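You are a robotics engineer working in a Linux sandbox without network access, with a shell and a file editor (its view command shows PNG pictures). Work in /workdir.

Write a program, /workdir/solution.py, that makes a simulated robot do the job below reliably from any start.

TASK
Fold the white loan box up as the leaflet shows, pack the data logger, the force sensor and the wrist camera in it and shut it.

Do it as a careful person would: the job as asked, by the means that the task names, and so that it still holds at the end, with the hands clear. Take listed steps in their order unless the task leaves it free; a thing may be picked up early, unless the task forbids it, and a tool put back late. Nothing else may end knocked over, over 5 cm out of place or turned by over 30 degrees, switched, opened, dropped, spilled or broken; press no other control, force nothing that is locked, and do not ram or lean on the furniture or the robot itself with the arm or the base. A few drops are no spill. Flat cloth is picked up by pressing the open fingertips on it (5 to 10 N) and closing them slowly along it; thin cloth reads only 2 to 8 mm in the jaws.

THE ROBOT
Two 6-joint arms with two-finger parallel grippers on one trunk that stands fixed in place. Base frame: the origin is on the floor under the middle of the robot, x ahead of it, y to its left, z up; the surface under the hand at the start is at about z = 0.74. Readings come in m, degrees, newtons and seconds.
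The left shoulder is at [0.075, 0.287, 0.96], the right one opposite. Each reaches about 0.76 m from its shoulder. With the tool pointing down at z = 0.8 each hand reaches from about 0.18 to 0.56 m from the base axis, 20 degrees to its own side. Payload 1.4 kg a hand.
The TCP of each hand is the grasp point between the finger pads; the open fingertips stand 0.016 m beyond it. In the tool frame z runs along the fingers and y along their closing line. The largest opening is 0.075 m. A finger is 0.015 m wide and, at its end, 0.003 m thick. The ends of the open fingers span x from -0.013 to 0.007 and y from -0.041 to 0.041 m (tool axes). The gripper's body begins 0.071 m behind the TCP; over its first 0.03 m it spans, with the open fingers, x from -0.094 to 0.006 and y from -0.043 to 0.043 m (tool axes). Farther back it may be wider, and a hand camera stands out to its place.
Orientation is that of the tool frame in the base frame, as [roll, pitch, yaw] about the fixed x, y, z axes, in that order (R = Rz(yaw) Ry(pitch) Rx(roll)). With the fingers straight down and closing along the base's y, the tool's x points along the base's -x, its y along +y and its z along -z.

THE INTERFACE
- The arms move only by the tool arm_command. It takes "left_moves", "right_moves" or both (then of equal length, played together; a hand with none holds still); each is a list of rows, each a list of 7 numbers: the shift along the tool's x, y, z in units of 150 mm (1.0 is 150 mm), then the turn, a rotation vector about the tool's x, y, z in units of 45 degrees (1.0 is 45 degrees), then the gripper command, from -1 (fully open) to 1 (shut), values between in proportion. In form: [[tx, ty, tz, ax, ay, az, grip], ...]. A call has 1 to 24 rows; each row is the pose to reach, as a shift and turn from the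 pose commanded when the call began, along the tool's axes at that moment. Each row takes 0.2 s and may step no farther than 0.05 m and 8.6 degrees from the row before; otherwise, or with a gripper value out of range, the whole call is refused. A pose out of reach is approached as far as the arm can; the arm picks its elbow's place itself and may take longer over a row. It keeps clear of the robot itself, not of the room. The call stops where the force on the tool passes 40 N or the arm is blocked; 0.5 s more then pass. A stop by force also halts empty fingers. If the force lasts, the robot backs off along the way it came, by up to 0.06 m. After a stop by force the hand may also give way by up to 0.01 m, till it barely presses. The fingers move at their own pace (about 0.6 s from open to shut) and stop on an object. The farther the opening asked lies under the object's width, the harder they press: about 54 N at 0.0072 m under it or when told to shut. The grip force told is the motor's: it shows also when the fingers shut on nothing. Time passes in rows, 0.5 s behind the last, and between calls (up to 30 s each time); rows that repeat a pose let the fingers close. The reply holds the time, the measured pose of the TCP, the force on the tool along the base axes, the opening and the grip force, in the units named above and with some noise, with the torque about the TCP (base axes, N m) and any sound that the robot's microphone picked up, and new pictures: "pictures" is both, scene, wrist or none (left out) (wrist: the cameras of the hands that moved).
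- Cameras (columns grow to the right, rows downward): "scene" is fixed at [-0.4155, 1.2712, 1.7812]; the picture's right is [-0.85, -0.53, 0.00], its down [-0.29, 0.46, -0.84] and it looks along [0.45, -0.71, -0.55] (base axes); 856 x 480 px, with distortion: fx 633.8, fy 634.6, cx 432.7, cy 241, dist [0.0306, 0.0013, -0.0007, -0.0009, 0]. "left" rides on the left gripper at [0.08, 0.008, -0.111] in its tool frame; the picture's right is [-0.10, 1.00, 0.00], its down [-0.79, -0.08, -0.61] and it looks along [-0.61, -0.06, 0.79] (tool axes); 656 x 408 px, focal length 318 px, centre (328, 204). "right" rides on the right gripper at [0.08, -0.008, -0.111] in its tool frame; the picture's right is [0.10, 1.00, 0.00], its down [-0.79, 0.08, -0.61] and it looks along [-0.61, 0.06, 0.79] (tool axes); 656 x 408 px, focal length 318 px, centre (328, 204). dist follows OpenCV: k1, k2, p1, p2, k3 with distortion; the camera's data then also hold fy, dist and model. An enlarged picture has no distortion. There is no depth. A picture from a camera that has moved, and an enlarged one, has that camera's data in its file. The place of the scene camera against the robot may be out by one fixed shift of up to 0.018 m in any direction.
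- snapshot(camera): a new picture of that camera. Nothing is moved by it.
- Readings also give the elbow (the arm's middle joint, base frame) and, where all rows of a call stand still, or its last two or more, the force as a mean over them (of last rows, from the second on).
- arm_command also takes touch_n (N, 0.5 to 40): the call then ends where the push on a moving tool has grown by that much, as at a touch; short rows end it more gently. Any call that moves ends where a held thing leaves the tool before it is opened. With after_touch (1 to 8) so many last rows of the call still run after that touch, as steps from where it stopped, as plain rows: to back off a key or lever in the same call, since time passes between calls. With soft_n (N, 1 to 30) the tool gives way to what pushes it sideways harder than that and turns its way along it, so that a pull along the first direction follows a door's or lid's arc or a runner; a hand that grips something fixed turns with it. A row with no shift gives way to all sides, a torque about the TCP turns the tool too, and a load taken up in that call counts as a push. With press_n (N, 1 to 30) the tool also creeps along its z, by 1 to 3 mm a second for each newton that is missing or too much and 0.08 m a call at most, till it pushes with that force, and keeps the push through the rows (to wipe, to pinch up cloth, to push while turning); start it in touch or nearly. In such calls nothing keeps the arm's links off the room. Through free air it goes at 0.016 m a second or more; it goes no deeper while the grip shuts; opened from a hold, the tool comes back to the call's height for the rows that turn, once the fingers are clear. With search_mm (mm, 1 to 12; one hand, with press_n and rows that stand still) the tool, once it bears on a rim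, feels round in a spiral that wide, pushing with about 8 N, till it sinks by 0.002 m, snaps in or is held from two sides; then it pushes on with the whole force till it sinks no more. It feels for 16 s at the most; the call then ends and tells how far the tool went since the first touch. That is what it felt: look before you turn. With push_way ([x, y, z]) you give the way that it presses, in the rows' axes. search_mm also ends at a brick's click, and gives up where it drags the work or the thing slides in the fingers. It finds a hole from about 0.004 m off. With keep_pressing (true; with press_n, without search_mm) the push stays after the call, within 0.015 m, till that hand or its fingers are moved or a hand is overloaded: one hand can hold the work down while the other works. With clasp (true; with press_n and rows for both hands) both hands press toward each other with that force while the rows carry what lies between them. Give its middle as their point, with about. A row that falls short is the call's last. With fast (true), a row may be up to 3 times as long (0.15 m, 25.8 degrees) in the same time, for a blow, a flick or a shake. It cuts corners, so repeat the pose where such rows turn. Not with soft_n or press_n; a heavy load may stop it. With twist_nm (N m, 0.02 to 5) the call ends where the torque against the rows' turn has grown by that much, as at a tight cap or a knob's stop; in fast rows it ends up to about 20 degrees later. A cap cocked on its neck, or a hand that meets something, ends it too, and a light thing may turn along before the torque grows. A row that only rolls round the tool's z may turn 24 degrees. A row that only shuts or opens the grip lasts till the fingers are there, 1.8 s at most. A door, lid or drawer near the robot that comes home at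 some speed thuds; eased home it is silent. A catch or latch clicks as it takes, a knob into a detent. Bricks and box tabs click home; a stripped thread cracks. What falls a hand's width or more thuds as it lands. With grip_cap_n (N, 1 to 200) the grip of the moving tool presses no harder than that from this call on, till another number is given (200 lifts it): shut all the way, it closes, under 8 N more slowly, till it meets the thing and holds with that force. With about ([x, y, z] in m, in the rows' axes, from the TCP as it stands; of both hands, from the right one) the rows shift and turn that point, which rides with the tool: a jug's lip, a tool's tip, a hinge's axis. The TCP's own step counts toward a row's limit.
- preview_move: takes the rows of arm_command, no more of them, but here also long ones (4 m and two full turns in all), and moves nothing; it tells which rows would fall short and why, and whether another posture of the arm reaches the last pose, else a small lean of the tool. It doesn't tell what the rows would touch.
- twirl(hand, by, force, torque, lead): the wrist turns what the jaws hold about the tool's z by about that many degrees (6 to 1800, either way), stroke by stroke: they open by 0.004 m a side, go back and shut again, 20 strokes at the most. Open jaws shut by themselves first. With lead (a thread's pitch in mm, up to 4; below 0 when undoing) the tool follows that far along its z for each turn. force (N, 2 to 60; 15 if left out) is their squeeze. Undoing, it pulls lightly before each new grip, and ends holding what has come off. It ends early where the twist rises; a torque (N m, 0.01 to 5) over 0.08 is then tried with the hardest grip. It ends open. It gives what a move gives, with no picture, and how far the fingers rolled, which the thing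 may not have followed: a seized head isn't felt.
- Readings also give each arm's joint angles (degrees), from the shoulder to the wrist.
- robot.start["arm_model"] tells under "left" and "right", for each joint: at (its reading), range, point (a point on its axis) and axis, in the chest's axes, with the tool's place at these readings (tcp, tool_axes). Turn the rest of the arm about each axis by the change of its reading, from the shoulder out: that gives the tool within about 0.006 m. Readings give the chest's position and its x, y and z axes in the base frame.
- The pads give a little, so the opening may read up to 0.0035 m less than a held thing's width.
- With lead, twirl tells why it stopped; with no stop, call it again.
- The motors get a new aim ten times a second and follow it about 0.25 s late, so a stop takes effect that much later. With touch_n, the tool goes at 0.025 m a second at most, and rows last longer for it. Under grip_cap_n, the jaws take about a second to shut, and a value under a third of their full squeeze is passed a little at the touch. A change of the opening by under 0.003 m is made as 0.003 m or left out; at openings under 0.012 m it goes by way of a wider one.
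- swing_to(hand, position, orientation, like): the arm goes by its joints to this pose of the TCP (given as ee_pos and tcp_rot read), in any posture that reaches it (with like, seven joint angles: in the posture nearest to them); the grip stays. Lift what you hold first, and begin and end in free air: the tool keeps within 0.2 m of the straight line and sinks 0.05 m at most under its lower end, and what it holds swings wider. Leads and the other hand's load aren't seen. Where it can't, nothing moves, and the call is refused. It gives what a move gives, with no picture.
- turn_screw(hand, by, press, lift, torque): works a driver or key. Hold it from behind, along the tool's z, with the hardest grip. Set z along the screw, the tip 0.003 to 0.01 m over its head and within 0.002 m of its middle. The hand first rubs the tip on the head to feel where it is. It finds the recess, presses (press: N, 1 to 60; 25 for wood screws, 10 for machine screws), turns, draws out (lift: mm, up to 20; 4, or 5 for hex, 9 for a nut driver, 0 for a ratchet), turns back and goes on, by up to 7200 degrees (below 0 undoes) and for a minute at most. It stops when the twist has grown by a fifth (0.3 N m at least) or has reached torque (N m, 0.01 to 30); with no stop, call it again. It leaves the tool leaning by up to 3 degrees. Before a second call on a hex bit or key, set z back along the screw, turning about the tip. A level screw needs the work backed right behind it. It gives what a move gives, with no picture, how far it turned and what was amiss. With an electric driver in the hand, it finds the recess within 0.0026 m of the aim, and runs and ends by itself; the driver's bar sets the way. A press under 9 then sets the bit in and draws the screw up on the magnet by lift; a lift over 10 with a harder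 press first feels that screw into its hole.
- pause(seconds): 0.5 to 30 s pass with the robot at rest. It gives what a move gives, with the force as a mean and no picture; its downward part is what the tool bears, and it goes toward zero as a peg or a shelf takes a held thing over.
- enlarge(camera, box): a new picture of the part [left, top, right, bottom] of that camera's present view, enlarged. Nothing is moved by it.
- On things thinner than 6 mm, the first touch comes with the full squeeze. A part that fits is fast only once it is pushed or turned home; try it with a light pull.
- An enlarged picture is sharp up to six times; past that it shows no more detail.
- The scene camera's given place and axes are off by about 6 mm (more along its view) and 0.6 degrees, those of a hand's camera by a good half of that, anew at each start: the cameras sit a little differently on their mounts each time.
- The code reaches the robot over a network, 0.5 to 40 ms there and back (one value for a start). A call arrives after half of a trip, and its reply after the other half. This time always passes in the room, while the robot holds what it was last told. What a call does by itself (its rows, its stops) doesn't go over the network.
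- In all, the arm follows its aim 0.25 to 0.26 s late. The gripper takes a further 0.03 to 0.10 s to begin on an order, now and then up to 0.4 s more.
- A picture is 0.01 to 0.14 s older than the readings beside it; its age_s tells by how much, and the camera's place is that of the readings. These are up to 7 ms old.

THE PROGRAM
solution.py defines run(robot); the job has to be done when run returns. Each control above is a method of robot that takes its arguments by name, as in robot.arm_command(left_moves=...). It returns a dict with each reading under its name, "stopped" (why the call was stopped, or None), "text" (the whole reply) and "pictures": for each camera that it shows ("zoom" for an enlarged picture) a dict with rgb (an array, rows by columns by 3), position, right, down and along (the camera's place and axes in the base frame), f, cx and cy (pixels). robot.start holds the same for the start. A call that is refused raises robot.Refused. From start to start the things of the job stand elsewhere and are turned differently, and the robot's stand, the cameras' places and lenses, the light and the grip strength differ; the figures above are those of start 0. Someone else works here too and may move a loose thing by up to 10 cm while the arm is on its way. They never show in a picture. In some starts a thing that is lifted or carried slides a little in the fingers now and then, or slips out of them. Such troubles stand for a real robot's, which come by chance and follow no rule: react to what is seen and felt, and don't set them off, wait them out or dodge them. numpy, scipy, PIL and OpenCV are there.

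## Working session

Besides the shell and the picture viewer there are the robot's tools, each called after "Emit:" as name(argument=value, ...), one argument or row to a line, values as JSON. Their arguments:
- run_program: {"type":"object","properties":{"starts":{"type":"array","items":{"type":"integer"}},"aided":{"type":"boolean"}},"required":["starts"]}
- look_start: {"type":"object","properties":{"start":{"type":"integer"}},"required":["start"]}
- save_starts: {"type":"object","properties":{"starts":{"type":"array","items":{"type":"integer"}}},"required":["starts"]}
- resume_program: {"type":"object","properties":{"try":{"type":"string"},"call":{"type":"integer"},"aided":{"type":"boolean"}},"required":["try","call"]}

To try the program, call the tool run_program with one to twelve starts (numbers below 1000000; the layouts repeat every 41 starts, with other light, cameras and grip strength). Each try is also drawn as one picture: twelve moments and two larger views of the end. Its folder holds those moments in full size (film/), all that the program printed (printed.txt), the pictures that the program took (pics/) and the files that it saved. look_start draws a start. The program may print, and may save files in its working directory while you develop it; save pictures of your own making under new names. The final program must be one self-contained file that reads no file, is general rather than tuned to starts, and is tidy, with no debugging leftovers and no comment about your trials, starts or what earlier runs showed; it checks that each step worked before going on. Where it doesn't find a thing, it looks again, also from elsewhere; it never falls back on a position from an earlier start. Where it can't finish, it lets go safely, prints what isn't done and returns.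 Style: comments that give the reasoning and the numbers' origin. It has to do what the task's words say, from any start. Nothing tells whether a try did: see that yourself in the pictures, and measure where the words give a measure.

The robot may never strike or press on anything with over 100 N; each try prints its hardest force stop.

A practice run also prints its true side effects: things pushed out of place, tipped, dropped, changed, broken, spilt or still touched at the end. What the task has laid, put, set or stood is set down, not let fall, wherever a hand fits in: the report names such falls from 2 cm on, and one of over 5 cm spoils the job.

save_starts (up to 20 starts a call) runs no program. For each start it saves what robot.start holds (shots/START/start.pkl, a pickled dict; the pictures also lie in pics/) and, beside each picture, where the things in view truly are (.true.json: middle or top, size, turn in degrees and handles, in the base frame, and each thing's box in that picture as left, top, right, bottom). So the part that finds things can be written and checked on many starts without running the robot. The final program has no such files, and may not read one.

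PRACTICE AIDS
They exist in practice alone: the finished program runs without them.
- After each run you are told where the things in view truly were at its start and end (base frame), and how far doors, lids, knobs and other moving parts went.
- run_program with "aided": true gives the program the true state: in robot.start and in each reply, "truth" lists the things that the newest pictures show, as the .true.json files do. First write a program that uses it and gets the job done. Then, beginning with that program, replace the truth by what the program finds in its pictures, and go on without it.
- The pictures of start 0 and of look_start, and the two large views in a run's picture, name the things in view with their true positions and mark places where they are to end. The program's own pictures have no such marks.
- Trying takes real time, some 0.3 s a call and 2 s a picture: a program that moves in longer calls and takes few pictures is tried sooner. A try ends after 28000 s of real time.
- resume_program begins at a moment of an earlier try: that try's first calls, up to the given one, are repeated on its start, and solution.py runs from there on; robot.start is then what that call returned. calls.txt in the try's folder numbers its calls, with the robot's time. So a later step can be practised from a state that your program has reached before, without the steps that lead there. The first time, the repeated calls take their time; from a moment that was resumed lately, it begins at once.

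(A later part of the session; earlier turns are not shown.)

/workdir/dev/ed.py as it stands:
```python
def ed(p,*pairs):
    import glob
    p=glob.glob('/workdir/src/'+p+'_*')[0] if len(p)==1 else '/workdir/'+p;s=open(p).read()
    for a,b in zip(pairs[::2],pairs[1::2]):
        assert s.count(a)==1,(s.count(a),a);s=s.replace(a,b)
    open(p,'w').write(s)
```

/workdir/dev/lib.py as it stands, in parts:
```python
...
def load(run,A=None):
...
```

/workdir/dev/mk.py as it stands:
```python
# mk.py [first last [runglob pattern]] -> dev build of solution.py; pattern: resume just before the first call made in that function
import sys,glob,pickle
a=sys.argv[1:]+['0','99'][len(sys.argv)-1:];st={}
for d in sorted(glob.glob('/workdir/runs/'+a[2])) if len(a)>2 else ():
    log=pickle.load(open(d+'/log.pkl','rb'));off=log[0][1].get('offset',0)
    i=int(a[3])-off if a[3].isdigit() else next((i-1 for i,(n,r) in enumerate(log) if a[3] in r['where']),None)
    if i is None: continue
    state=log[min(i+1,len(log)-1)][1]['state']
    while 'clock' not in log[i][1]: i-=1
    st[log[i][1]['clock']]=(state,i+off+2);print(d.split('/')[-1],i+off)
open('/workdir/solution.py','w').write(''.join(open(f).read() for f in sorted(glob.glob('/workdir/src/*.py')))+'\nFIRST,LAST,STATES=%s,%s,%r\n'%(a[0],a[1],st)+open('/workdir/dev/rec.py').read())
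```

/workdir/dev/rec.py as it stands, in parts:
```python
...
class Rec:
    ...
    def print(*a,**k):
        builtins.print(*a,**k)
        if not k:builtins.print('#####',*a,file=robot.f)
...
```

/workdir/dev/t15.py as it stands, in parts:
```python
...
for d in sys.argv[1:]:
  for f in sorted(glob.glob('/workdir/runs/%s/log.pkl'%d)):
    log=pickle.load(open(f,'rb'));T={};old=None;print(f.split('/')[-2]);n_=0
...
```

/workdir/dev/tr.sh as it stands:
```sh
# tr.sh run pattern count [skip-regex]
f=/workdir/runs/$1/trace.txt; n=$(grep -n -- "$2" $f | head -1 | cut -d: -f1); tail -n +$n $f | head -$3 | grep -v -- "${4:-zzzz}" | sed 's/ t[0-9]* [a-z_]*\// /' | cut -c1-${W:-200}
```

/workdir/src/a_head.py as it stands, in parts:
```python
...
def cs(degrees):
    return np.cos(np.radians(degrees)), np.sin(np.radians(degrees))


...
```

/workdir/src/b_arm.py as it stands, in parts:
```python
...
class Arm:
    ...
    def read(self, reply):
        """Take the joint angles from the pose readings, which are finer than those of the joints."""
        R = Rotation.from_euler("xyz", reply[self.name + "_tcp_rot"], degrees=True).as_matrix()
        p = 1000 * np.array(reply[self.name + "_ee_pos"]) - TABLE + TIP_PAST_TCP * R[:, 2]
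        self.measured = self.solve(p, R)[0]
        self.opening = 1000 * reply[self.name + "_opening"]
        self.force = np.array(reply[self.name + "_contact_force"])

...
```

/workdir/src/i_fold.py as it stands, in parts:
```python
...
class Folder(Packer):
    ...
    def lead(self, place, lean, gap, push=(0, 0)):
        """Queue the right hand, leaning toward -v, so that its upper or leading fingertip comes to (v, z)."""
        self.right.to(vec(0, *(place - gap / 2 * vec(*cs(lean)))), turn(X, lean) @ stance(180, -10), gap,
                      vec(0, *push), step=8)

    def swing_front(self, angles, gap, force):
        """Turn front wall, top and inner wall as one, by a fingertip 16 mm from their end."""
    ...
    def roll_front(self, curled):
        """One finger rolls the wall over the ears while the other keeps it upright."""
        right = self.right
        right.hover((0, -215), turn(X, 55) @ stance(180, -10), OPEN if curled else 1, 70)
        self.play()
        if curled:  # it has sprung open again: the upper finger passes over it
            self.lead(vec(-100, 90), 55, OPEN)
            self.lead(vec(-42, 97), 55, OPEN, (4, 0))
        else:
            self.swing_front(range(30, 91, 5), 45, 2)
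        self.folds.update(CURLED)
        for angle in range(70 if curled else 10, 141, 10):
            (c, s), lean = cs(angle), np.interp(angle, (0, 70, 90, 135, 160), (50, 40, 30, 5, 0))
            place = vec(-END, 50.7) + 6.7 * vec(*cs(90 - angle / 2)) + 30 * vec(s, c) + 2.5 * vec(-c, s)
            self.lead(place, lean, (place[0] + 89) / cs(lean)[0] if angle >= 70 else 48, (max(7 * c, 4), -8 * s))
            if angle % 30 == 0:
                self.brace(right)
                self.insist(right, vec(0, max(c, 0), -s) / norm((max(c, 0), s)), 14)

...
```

Emit:
resume_program(
  try="068_start16",
  call=345,
  aided=true,
)

```text
start 16: the program ran to its end; ended at 705 s after 40 calls; force stops 0; side effects: none; picture: runs/070_start16/film.png
truly, at the start (base frame, m): white loan box middle [0.334, 0.103, 0.741], turned 10.0 degrees; data logger middle [0.529, -0.105, 0.75], turned -102.0 degrees; white loan box inside top [0.333, 0.105, 0.743], turned 10.0 degrees; force sensor middle [0.498, -0.236, 0.75], turned 10.0 degrees; wrist camera middle [0.345, -0.191, 0.75], turned 170.0 degrees; white loan box left side middle [0.224, 0.084, 0.741], turned to 0.0 degrees (shut 90.0, open 0.0); white loan box inner wall middle [0.362, -0.056, 0.741], turned to 0.0 degrees (shut 90.0, open 0.0); white loan box left front ear middle [0.243, -0.022, 0.741], turned to -0.0 degrees (shut 90.0, open 0.0); white loan box wall top middle [0.357, -0.029, 0.741], turned to -0.0 degrees (shut 90.0, open 0.0); white loan box left back ear middle [0.206, 0.188, 0.741], turned to 0.0 degrees (shut 90.0, open 0.0); white loan box front wall middle [0.352, -0.002, 0.741], turned to -0.0 degrees (shut 90.0, open 0.0); white loan box back wall middle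 [0.315, 0.208, 0.741], turned to -0.0 degrees (shut 90.0, open 0.0); white loan box right side middle [0.443, 0.123, 0.741], turned to 0.0 degrees (shut 90.0, open 0.0); white loan box right front ear middle [0.462, 0.017, 0.741], turned to -0.0 degrees (shut 90.0, open 0.0); white loan box left lid wing middle [0.197, 0.292, 0.741], turned to 0.0 degrees (shut 90.0, open 0.0); white loan box right back ear middle [0.424, 0.227, 0.741], turned to 0.0 degrees (shut 90.0, open 0.0)
truly, at the end (base frame, m): white loan box middle [0.379, 0.06, 0.741], turned 1.0 degrees; data logger middle [0.483, -0.316, 0.75], turned -179.0 degrees; white loan box inside top [0.379, 0.062, 0.743], turned 1.0 degrees; force sensor middle [0.384, -0.314, 0.75], turned 3.0 degrees; wrist camera middle [0.296, -0.316, 0.75], turned -179.0 degrees; white loan box left lid wing middle [0.273, 0.268, 0.742], turned to 1.3 degrees (shut 90.0, open 0.0); white loan box lid flap middle [0.372, 0.364, 0.742], turned to 0.3 degrees (shut 90.0, open 0.0); white loan box lid middle [0.374, 0.268, 0.742], turned to -0.4 degrees (shut 90.0, open 0.0); white loan box wall top middle [0.381, -0.018, 0.791], turned to 85.1 degrees (shut 90.0, open 0.0); white loan box left back ear middle [0.318, 0.138, 0.766], turned to 88.9 degrees (shut 90.0, open 0.0); white loan box front wall middle [0.382, -0.021, 0.766], turned to 89.4 degrees (shut 90.0, open 0.0); white loan box back wall middle [0.377, 0.167, 0.742], turned to 0.3 degrees (shut 90.0, open 0.0); white loan box inner wall middle [0.381, -0.014, 0.767], turned to 94.1 degrees (shut 90.0, open 0.0); white loan box right lid wing middle [0.475, 0.273, 0.742], turned to 1.3 degrees (shut 90.0, open 0.0); white loan box right back ear middle [0.436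, 0.141, 0.766], turned to 88.6 degrees (shut 90.0, open 0.0); white loan box left side middle [0.293, 0.058, 0.766], turned to 88.9 degrees (shut 90.0, open 0.0)
truly, parts that move: white loan box left side turns from 90 (shut) to 0 (open) degrees: 0 at the start, 0 to 138.1 on the way, 88.9 at the end; white loan box inner wall turns from 90 (shut) to 0 (open) degrees: 0 at the start, 0 to 107.9 on the way, 94.1 at the end; white loan box left front ear turns from 90 (shut) to 0 (open) degrees: -0 at the start, -5 to 150 on the way, 89.6 at the end; white loan box wall top turns from 90 (shut) to 0 (open) degrees: -0 at the start, -0 to 97.8 on the way, 85.1 at the end; white loan box left back ear turns from 90 (shut) to 0 (open) degrees: 0 at the start, -5.2 to 149 on the way, 88.9 at the end; white loan box front wall turns from 90 (shut) to 0 (open) degrees: -0 at the start, -4.9 to 90.7 on the way, 89.4 at the end; white loan box back wall turns from 90 (shut) to 0 (open) degrees: -0 at the start, -3.8 to 15.9 on the way, 0.3 at the end; white loan box right side turns from 90 (shut) to 0 (open) degrees: 0 at the start, 0 to 140.1 on the way, 90.2 at the end
The box is folded, packed and shut.
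```

```bash
cd /workdir && W=170 dev/tr.sh 070_start16 lock_front 22 'fit\|look_at'; echo; sed -n '84,91p;150,185p' runs/068_start79/trace.txt | grep -v "fit\|look_at\|drag" | sed 's/ t[0-9]* [a-z_]*\// /' | cut -c1-150;  W=170 dev/tr.sh 068_start79 roll_front 10 'fit\|look_at'
```

```text
364 lock_front r[-2 -67 23] e[-2 4 7] F[0 0 1] o30.1 |[-1 6 1] 1/0 iw=46 lfe=92 rfe=92 STOP stopped in row 4 (right hand): the held thing left the tool; the commanded pos
365 lock_front l[89 47 21] e[-1 0 -2] F[-1 2 13] o2.1 r[-3 -69 10] e[-3 2 -6] F[-1 -2 7] o26.7 |[-1 6 1] 1/0 iw=58 wt=98
366 lock_front |[-1 6 1] 1/0 lfe=90 rfe=90
367 lock_front l[90 49 21] e[0 2 -2] F[0 0 16] o2.1 r[-3 -69 10] e[-3 2 -6] F[0 -2 0] o26.7 |[-1 6 1] 1/0
368 lock_front r[-2 -78 12] e[-2 0 -4] F[1 2 -3] o9.1 |[-1 6 1] 1/0 iw=108 ls=88 wt=72
369 lock_front |[-1 6 2] 1/0
370 lock_front l[90 52 20] e[0 5 -3] F[1 -3 16] o2.1 r[-2 -83 12] e[-2 -5 -4] F[3 7 -2] o9.1 |[-1 6 2] 1/0
371 lock_front r[-2 -91 9] e[-2 -7 -7] F[-1 3 3] o22.7 |[0 4 1] 1/0 iw=100 wt=80
372 lock_front |[0 4 1] 2/0 HEARD click, click
373 release l[90 48 21] e[0 1 -2] F[1 0 14] o2.1 r[-2 -85 10] e[-2 -1 -5] F[-2 -2 0] o22.2 |[0 4 1] 2/0
374 release r[-2 -86 10] e[-2 -2 -5] F[0 0 0] o74.7 |[0 4 1] 2/0
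375 release l[91 47 23] e[1 0 0] F[-1 0 1] o2.1 r[3 -83 76] e[3 1 1] F[0 1 -2] o74.7 |[0 4 2] 1/0
376 release l[90 47 23] e[0 0 0] F[-2 0 0] o40.2 |[-1 4 1] 1/0
377 press_front l[-71 244 201] e[0 1 1] F[2 0 1] o74.6 r[-3 -77 50] e F[-2 -1 18] o0.0 |[-1 4 1] 1/0 iw=96 wt=83
378 press_front r[-5 -78 47] e[-5 -2 -4] F[1 0 28] o0.0 |[-1 4 2] 1/0 iw=94 wt=85

161 start_far_side r[109 -59 2] e[-3 -4 0] F[-2 -2 23] o0.0 |[-2 -3 2] -0/0
162 start_far_side l[-111 47 12] e[-4 5 -2] F[0 0 1] o74.8 |[-2 -3 2] -0/0
163 start_far_side l[-107 44 1] e[-1 2 -1] F[0 0 2] o74.8 |[-2 -3 2] -0/0
164 bear l[-107 44 1] e[-1 -1 0] F[1 -1 4] o74.8 |[-2 -3 2] -0/0 STOP None["left hand out of reach, approached as far as the arm can: row 3 (row 3: th
226 grip l[79 55 41] e[-8 5 9] F[2 1 1] o2.0 |[-7 -1 1] 2/0 rs=89
228 raise_side l[82 55 41] e[3 0 1] F[0 0 1] o2.0 r[-25 -49 32] e[0 1 2] F[0 -1 -1] o0.0 |[-7 -1 2] 2/0
229 raise_side r[2 -200 80] e[2 0 0] F[3 1 -1] o0.0 |[-7 -1 2] 2/0
230 overfold l[51 56 29] e[-2 1 -1] F[-1 0 5] o2.0 |[-8 1 3] 1/1 rs=132
231 overfold |[-8 1 3] -0/1
232 release l[86 54 42] e[4 0 0] F[-2 1 2] o2.0 |[-4 -3 1] 1/0 rs=90
233 release l[82 55 42] e[0 1 0] F[-1 0 0] o40.0 |[-4 -3 2] 1/0 rs=78
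250 start_near_side r[-105 -59 2] e[-1 -4 0] F[1 -3 22] o0.0 |[-3 -4 2] -1/0
251 grip l[86 51 29] e[-4 1 -3] F[1 0 1] o44.7 |[-3 -4 2] -1/0
252 grip l[88 49 31] e[1 -1 -1] F[4 0 0] o2.0 |[-3 -4 2] -1/0 rs=89
254 start_near_side l[-4 51 151] e[-1 2 -6] F[5 -5 -1] o2.0 |[-30 -1 64] 0/44 bw=2 fw=2 l=11 lfe=2 ls=43 rbe=-2 rs=98
255 start_near_side |[-30 -1 64] 0/44
256 start_near_side l[56 54 97] e[-3 5 -4] F[-2 2 -1] o2.0 |[-9 1 30] 0/17 bw=0 ls=16 rs=96
257 start_near_side r[-100 -50 61] e[4 5 1] F[-1 1 -1] o0.0 |[-9 1 30] 0/17 l=0
258 release l[97 43 45] e[9 -7 15] F[-2 1 5] o2.0 |[8 -14 1] -1/0 rs=91
259 release l[97 42 46] e[9 -7 16] F[0 0 0] o40.0 |[8 -14 2] -1/0 rs=78 STOP None["left hand out of reach, approached as far as the arm can: row 1 (ro
387 roll_front l[86 50 19] e[-2 2 -4] F[0 -2 14] o2.0 r[-7 -216 66] e[-7 -1 -4] F[0 0 1] o0.0 |[-2 -8 2] -1/0
388 swing_front l[86 50 19] e[-2 2 -3] F[0 1 12] o2.0 r[-5 -98 75] e[-5 2 3] F[-2 -3 1] o44.7 |[-2 -8 1] -1/0 fw=89 iw=3 wt=3
389 insist l[86 48 20] e[-2 0 -3] F[1 3 14] o2.0 r[-5 -74 73] e[-5 10 6] F[-1 -2 2] o47.6 |[-2 -8 1] -1/0 fw=91 iw=13 lfe=92 rfe=92 wt=20
390 insist l[87 48 20] e[-2 0 -3] F[1 2 12] o2.0 r[-5 -67 65] e[-5 5 8] F[-2 -7 11] o47.6 |[-2 -8 1] -1/0 lfe=94 rfe=99 wt=34
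391 insist l[87 48 20] e[-2 0 -3] F[2 3 12] o2.0 r[-5 -66 65] e[-5 5 7] F[-2 -7 13] o47.6 |[-2 -8 1] -1/0 lfe=96 rfe=106
392 insist l[87 48 20] e[-1 0 -3] F[1 0 11] o2.0 r[-4 -61 62] e[-4 7 16] F[-3 -10 20] o50.2 |[-2 -8 1] -1/0 lfe=98 rfe=114 wt=44
393 insist l[87 49 20] e[-1 1 -3] F[2 2 12] o2.0 r[-5 -62 61] e[-5 6 16] F[-1 -10 24] o50.2 |[-2 -8 1] -1/0
394 insist l[87 49 20] e[-1 1 -3] F[1 2 12] o2.0 r[-5 -62 61] e[-5 6 16] F[-1 -9 24] o50.2 |[-2 -8 1] -1/0
395 insist l[87 49 20] e[-1 1 -3] F[0 1 12] o2.0 r[-4 -61 54] e[-4 7 18] F[-2 -8 18] o41.5 |[-2 -8 1] -1/0 iw=24 wt=54
396 insist l[87 49 20] e[-1 1 -3] F[1 2 12] o2.0 r[-5 -62 53] e[-5 7 17] F[-2 -8 24] o41.5 |[-2 -8 1] -1/0
```

```bash
cd /workdir; cat > dev/ang.py <<'E'
# ang.py run first last keys...
import sys,pickle
log=pickle.load(open('/workdir/runs/%s/log.pkl'%sys.argv[1],'rb'));T={};off=log[0][1].get('offset',0)
for i,(n,r) in enumerate(log):
    T.update({t['name'].replace('white loan box','').strip():t for t in r.get('truth',[])})
    g={''.join(w[0] for w in n.split()):v['now'] for n,v in T.items() if 'now' in v}
    seen={''.join(w[0] for w in t['name'].replace('white loan box','').split()) for t in r.get('truth',[])}
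    if int(sys.argv[2])<=i+off<=int(sys.argv[3]) and 'clock' in r: print(i+off,r['where'][-1],*['%s=%.0f%s'%(k,g[k],'' if k in seen else '?') for k in sys.argv[4:]])
E
python3 dev/ang.py 068_start79 384 394 ls rs lfe rfe fw wt iw; python3 dev/ang.py 068_start48 352 357 ls rs lfe rfe fw wt iw;  sed -n '138,150p' runs/068_start79/trace.txt | grep -v "look_at\|drag" | sed 's/ t[0-9]* [a-z_]*\// /' | cut -c1-150; grep -h -A2 "overfold l" runs/068_start{48,44,45,16,28,79}/trace.txt | grep "raise_side" | grep "s=" | sed 's/ t[0-9]* [a-z_]*\// /' | cut -c1-110
```

```text
384 grip ls=82 rs=78 lfe=89? rfe=89 fw=50 wt=1 iw=1?
385 grip ls=82 rs=89 lfe=89? rfe=89 fw=50 wt=1 iw=1?
386 grip ls=82 rs=89 lfe=89? rfe=89 fw=50 wt=1 iw=1?
387 roll_front ls=82? rs=90 lfe=89 rfe=89 fw=50 wt=1 iw=1
388 swing_front ls=82 rs=90 lfe=90 rfe=90 fw=89 wt=3 iw=3
389 insist ls=82 rs=90 lfe=92 rfe=92 fw=91 wt=20 iw=13
390 insist ls=82 rs=90 lfe=94 rfe=99 fw=91 wt=34 iw=14
391 insist ls=82 rs=90 lfe=96 rfe=106 fw=91 wt=34 iw=14
392 insist ls=82 rs=90 lfe=98 rfe=114 fw=91 wt=44 iw=13
393 insist ls=82 rs=90 lfe=98 rfe=114 fw=91 wt=45 iw=13
394 insist ls=82 rs=90 lfe=98 rfe=114 fw=91 wt=45 iw=13
352 roll_front ls=82? rs=90 lfe=89 rfe=89 fw=49 wt=1 iw=1
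353 swing_front ls=82 rs=90 lfe=89 rfe=90 fw=88 wt=3 iw=3
354 insist ls=82 rs=90 lfe=92 rfe=91 fw=91 wt=17 iw=13
355 insist ls=82 rs=90 lfe=95 rfe=91 fw=91 wt=41 iw=13
356 insist ls=86 rs=90 lfe=98 rfe=92 fw=91 wt=70 iw=14
357 insist ls=90 rs=90 lfe=94 rfe=92 fw=91 wt=94 iw=12
   fit 33 206 [383.  70.   0.] -6
   fit 310 1 [325.  73.  -0.] 0 fs=11
217 raise_side r[-26 -54 1] e[-1 -4 -1] F[0 -3 24] o0.0 |[-3 -3 1] -0/0
218 raise_side l[102 51 4] e[-4 1 -2] F[-1 -1 0] o74.8 |[-3 -3 1] -0/0
219 raise_side l[95 50 5] e[-4 0 -1] F[5 0 0] o75.1 r[-25 -54 1] e[0 -4 -1] F[-4 -4 25] o0.0 |[-3 -3 1] -0/0
220 insist l[93 51 17] e[-3 1 -3] F[6 0 -2] o67.6 |[-4 -3 1] -0/0 rs=27
221 insist l[89 54 26] e[-1 4 -4] F[6 1 -2] o56.0 |[-6 -2 1] 1/0 rs=41
222 insist l[91 55 28] e[7 5 -1] F[8 0 -2] o42.3 |[-6 -1 1] 2/0 rs=48
223 insist l[90 55 29] e[6 5 0] F[8 1 -2] o42.3 r[-25 -53 2] e[0 -3 0] F[-3 -4 25] o0.0 |[-7 -1 1] 2/0 rs=50
224 insist l[89 55 29] e[5 5 0] F[9 1 0] o42.3 r[-24 -53 2] e[1 -3 0] F[-4 -3 24] o0.0 |[-7 -1 1] 2/0
225 insist l[88 55 30] e[4 5 1] F[8 1 0] o42.3 r[-24 -53 2] e[1 -3 0] F[-4 -3 24] o0.0 |[-7 -1 1] 2/0 rs=52
226 grip l[79 55 41] e[-8 5 9] F[2 1 1] o2.0 |[-7 -1 1] 2/0 rs=89
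206 overfold l[47 56 26] e[-2 1 0] F[0 1 6] o1.9 |[-3 7 4] 2/2 bw=2 lbe=2 rbe=-4 rfe=-2 rs=138
208 release l[88 53 42] e[7 -3 0] F[-4 0 0] o1.9 |[6 0 2] 3/0 bw=0 rbe=-1 rfe=-1 rs=89
261 overfold l[-53 46 23] e[9 -2 3] F[0 0 6] o1.9 |[13 1 3] -0/1 lbe=-3 lfe=-2 ls=138
263 release l[-93 49 31] e[-8 1 0] F[1 1 1] o1.9 |[-2 5 2] -0/0 lbe=-1 lfe=-1 ls=92
205 overfold l[56 51 21] e[-2 0 -1] F[-1 0 7] o2.1 |[3 10 2] 1/0 rbe=-3 rfe=-3 rs=139
207 release l[89 50 35] e[5 -1 1] F[-2 1 0] o2.1 |[8 5 2] 2/0 rbe=-1 rfe=-1 rs=90
263 overfold l[-56 49 21] e[9 -1 3] F[-1 0 6] o2.1 |[15 7 3] 1/1 lbe=-3 lfe=-2 ls=138
265 release l[-93 51 28] e[-6 1 0] F[1 1 1] o2.1 |[-1 11 2] 1/1 lbe=-1 lfe=-1 ls=92
194 overfold l[58 52 20] e[-1 0 0] F[-1 0 7] o2.0 |[5 6 3] 1/1 rbe=-4 rfe=-3 rs=139
196 release l[91 50 31] e[8 -2 0] F[-2 0 1] o2.0 |[11 2 2] 2/0 rbe=-2 rfe=-1 rs=90
229 overfold l[-55 48 20] e[8 -2 1] F[-1 0 5] o2.0 |[16 2 2] -0/1 lbe=-3 lfe=-2 ls=138
231 release l[-92 50 29] e[-7 1 -1] F[1 1 -2] o2.0 |[2 6 2] -0/0 lbe=-1 lfe=-1 ls=92
225 overfold l[58 51 18] e[-3 0 -2] F[-1 0 7] o2.2 |[-9 9 2] 1/0 rbe=-4 rfe=-3 rs=139
227 release l[89 50 33] e[3 -1 1] F[-4 1 0] o1.9 |[-4 6 2] 2/0 rbe=-1 rfe=-1 rs=90
269 overfold l[-47 46 24] e[12 -2 3] F[0 0 5] o2.1 |[9 6 3] 1/1 fw=0 lbe=-2 lfe=-2 ls=138
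271 release l[-88 48 33] e[-4 -1 0] F[2 1 -1] o1.9 |[-8 8 2] 1/0 lbe=-1 lfe=-1 ls=90
201 overfold l[55 56 21] e[-2 1 -1] F[-1 1 7] o2.0 |[-10 7 4] 2/2 bw=2 rbe=-4 rfe=-2 rs=139
203 release l[90 54 34] e[8 -1 0] F[-2 1 1] o2.0 |[0 1 2] 3/0 bw=0 rbe=-1 rfe=-1 rs=90
259 overfold l[-50 45 23] e[10 -2 3] F[0 0 6] o2.0 |[9 -3 3] -0/1 lbe=-2 lfe=-2 ls=138
261 release l[-90 48 30] e[-7 1 -1] F[0 0 0] o2.0 |[-8 2 2] -0/0 lbe=-1 lfe=-1 ls=90
230 overfold l[51 56 29] e[-2 1 -1] F[-1 0 5] o2.0 |[-8 1 3] 1/1 rs=132
232 release l[86 54 42] e[4 0 0] F[-2 1 2] o2.0 |[-4 -3 1] 1/0 rs=90
296 overfold l[-57 46 19] e[9 -2 2] F[-1 1 6] o2.0 |[4 -6 3] -1/1 bw=1 fw=0 lbe=-3 lfe=-2 ls=139
298 release l[-93 50 27] e[-7 2 0] F[0 1 1] o2.0 |[-11 0 2] -1/0 lbe=-1 lfe=-1 ls=92
```

```bash
cd /workdir && python3 - <<'E'
exec(open('/workdir/dev/ed.py').read())
ed('i','''            self.swing_front(range(30, 91, 5), 45, 2)
''','''            self.swing_front(range(30, 91, 5), 55, 2)
''',
'''            self.lead(place, lean, (place[0] + 89) / cs(lean)[0] if angle >= 70 else 48, (max(7 * c, 4), -8 * s))
''','''            # The outer finger closes in only once it is well below the wall's top.
            gap = (place[0] + np.interp(angle, (70, 100), (96, 89))) / cs(lean)[0] if angle >= 70 else 60
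            self.lead(place, lean, gap, (max(7 * c, 4), -8 * s))
''')
E
for s in 45 16; do grep "start_far_side" runs/068_start$s/trace.txt | sed 's/ t[0-9]* [a-z_]*\// /; s/start_far_side//' | cut -c1-120 | awk 'NR>2' | head -12; echo; done
```

```text
141  l[-107 44 1] e[-2 2 0] F[-1 1 2] o75.0 |[9 4 2] 1/0
142 bear l[-108 44 1] e[-1 -1 -1] F[2 -2 5] o75.0 |[9 4 2] 1/0
143 bear l[-105 44 2] e[3 1 1] F[-3 1 2] o75.0 |[9 4 2] 1/0
144 bear l[-103 44 2] e[2 0 0] F[-4 1 3] o75.0 |[9 4 2] 1/0
145 bear l[-95 43 4] e[8 -1 2] F[-2 1 0] o75.0 |[9 4 2] 1/0
146 bear l[-99 43 3] e[-3 0 -1] F[0 -1 8] o75.0 |[9 4 2] 1/0
147 bear l[-97 43 3] e[2 0 0] F[-3 0 5] o75.0 |[9 4 2] 1/0
148  l[22 39 159] e[29 -3 -9] F[-3 -1 -1] o75.0 |[12 11 5] -2/2 rs=2
149  |[12 11 5] -2/2
150  l[-64 34 51] e[27 -8 6] F[2 -1 -1] o75.0 r[117 -53 62] e[5 2 2] F[0 0 -1] o0.0 |[12 11 2] -2/0 rs=9
167  r[106 -57 -1] e[-6 -2 -3] F[0 0 20] o0.0 |[11 4 8] 2/4 rs=4
168  l[-111 45 11] e[-5 3 -2] F[0 0 1] o75.0 |[11 4 8] 2/4

162  l[-106 44 2] e[0 2 0] F[0 0 2] o74.6 |[-3 8 2] 2/0
163 bear l[-106 44 1] e[0 -1 0] F[0 -1 6] o74.4 |[-3 8 2] 2/0
164 bear l[-103 43 2] e[3 0 0] F[-4 0 4] o74.9 |[-3 8 2] 2/0
165 bear l[-103 43 2] e[0 0 0] F[-4 1 3] o74.9 |[-3 8 2] 2/0
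166 bear l[-95 41 4] e[9 -2 2] F[-3 2 0] o75.0 |[-3 8 2] 2/0
167 bear l[-96 43 3] e[-2 2 -1] F[2 0 7] o74.6 |[-3 8 2] 2/0
168 bear l[-95 43 3] e[1 -1 0] F[-3 0 6] o74.7 |[-3 8 2] 2/0
169  l[20 40 161] e[26 -2 -6] F[-3 1 0] o74.6 |[0 13 5] -1/2 rs=2
170  |[0 13 5] -1/2
171  l[-64 36 49] e[27 -6 5] F[2 1 0] o74.6 r[118 -52 66] e[6 3 6] F[0 0 -1] o0.0 |[0 13 2] -1/0 rs=10
188  r[106 -57 0] e[-6 -2 -2] F[0 -2 22] o0.0 |[0 9 7] 3/4 rs=4
189  l[-111 46 13] e[-5 4 -1] F[1 0 1] o74.6 |[0 9 7] 3/4
```

```bash
cd /workdir && timeout 550 python3 dev/dry2.py 130,488,0,0,0 320,700,0,0,0 2>&1 | tail -30 | cut -c1-160; python3 dev/mk.py
```

```text
130,488,0,0,0
  CLOSE joint 1 fold_side:147 raise_side:133 overfold:27
  CLOSE aims 6 hands 2 fold_front:291 lock_front:244
  CLOSE aims 2 hands 10 fold_front:291 lock_front:249
  CLOSE hands 7 fold_front:291 lock_front:251
  TROUBLE roll the front wall the inner wall does not go down fold_front:291
320,700,0,0,0
  CLOSE aims 4 hands 2 fold_front:291 lock_front:244
  CLOSE aims 4 hands 10 fold_front:291 lock_front:249
  CLOSE hands 7 fold_front:291 lock_front:251
  TROUBLE roll the front wall the inner wall does not go down fold_front:291
time 623.9000000000008
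```

```bash
cd /workdir && grep -n "opening\|CLOSE" dev/dry2.py dev/dry.py | cut -c1-260; sed -n 240,252p src/i_fold.py
```

```text
dev/dry2.py:21:        for a in s.arms:a.restart(a.solve(vec(310,50+250*a.side,180),stance(180-45*a.side))[0]);a.measured=a.q;a.opening=75
dev/dry2.py:31:        if bad.any() and where not in s.seen:s.seen[where]=1;print('  CLOSE',*['%s %.0f'%(n,v) for n,v,b in zip('shelf aims hands joint leaflet table'.split(),best,bad) if b],*where)
dev/dry2.py:33:    def wait(s,t): s.play();s.time+=t;s.right.opening=9 if s.right.gap==7 else 75
dev/dry.py:46:    if (best<[18,22,22,2]).any() and not SEEN.get(ln):SEEN[ln]=1;print('CLOSE shelf %.0f aims %.0f hands %.0f joint %.0f'%tuple(best),[(f.name,f.lineno-N0) for f in traceback.extract_stack() if 'solution' in f.filename][1:])
        # The tabs jam on the base unless the squeeze comes low down, and the card gives way only slowly.
        right, gap = self.right, 28
        for height in (16, 13, 10, 10):
            right.to((0, gap / 2 - 85.5, height), stance(180, -10), gap, vec(0, 2, -9), step=4)
            self.wait(2)
            if right.tip()[2] > 38:
                raise Trouble("a finger has landed on top of the wall")
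            right.to(push=0 * Z)
            self.brace(right)
            self.play()
            right.to((0, -78, height), gap=4)
            self.wait(3)
            if right.opening < 12:
```

```bash
cd /workdir; sed -i 's/s.right.gap==7/s.right.gap==4/' dev/dry2.py; python3 dev/mk.py; python3 -c "import ast;ast.parse(open('solution.py').read())"; grep -c "" solution.py
```

```text
1657
```

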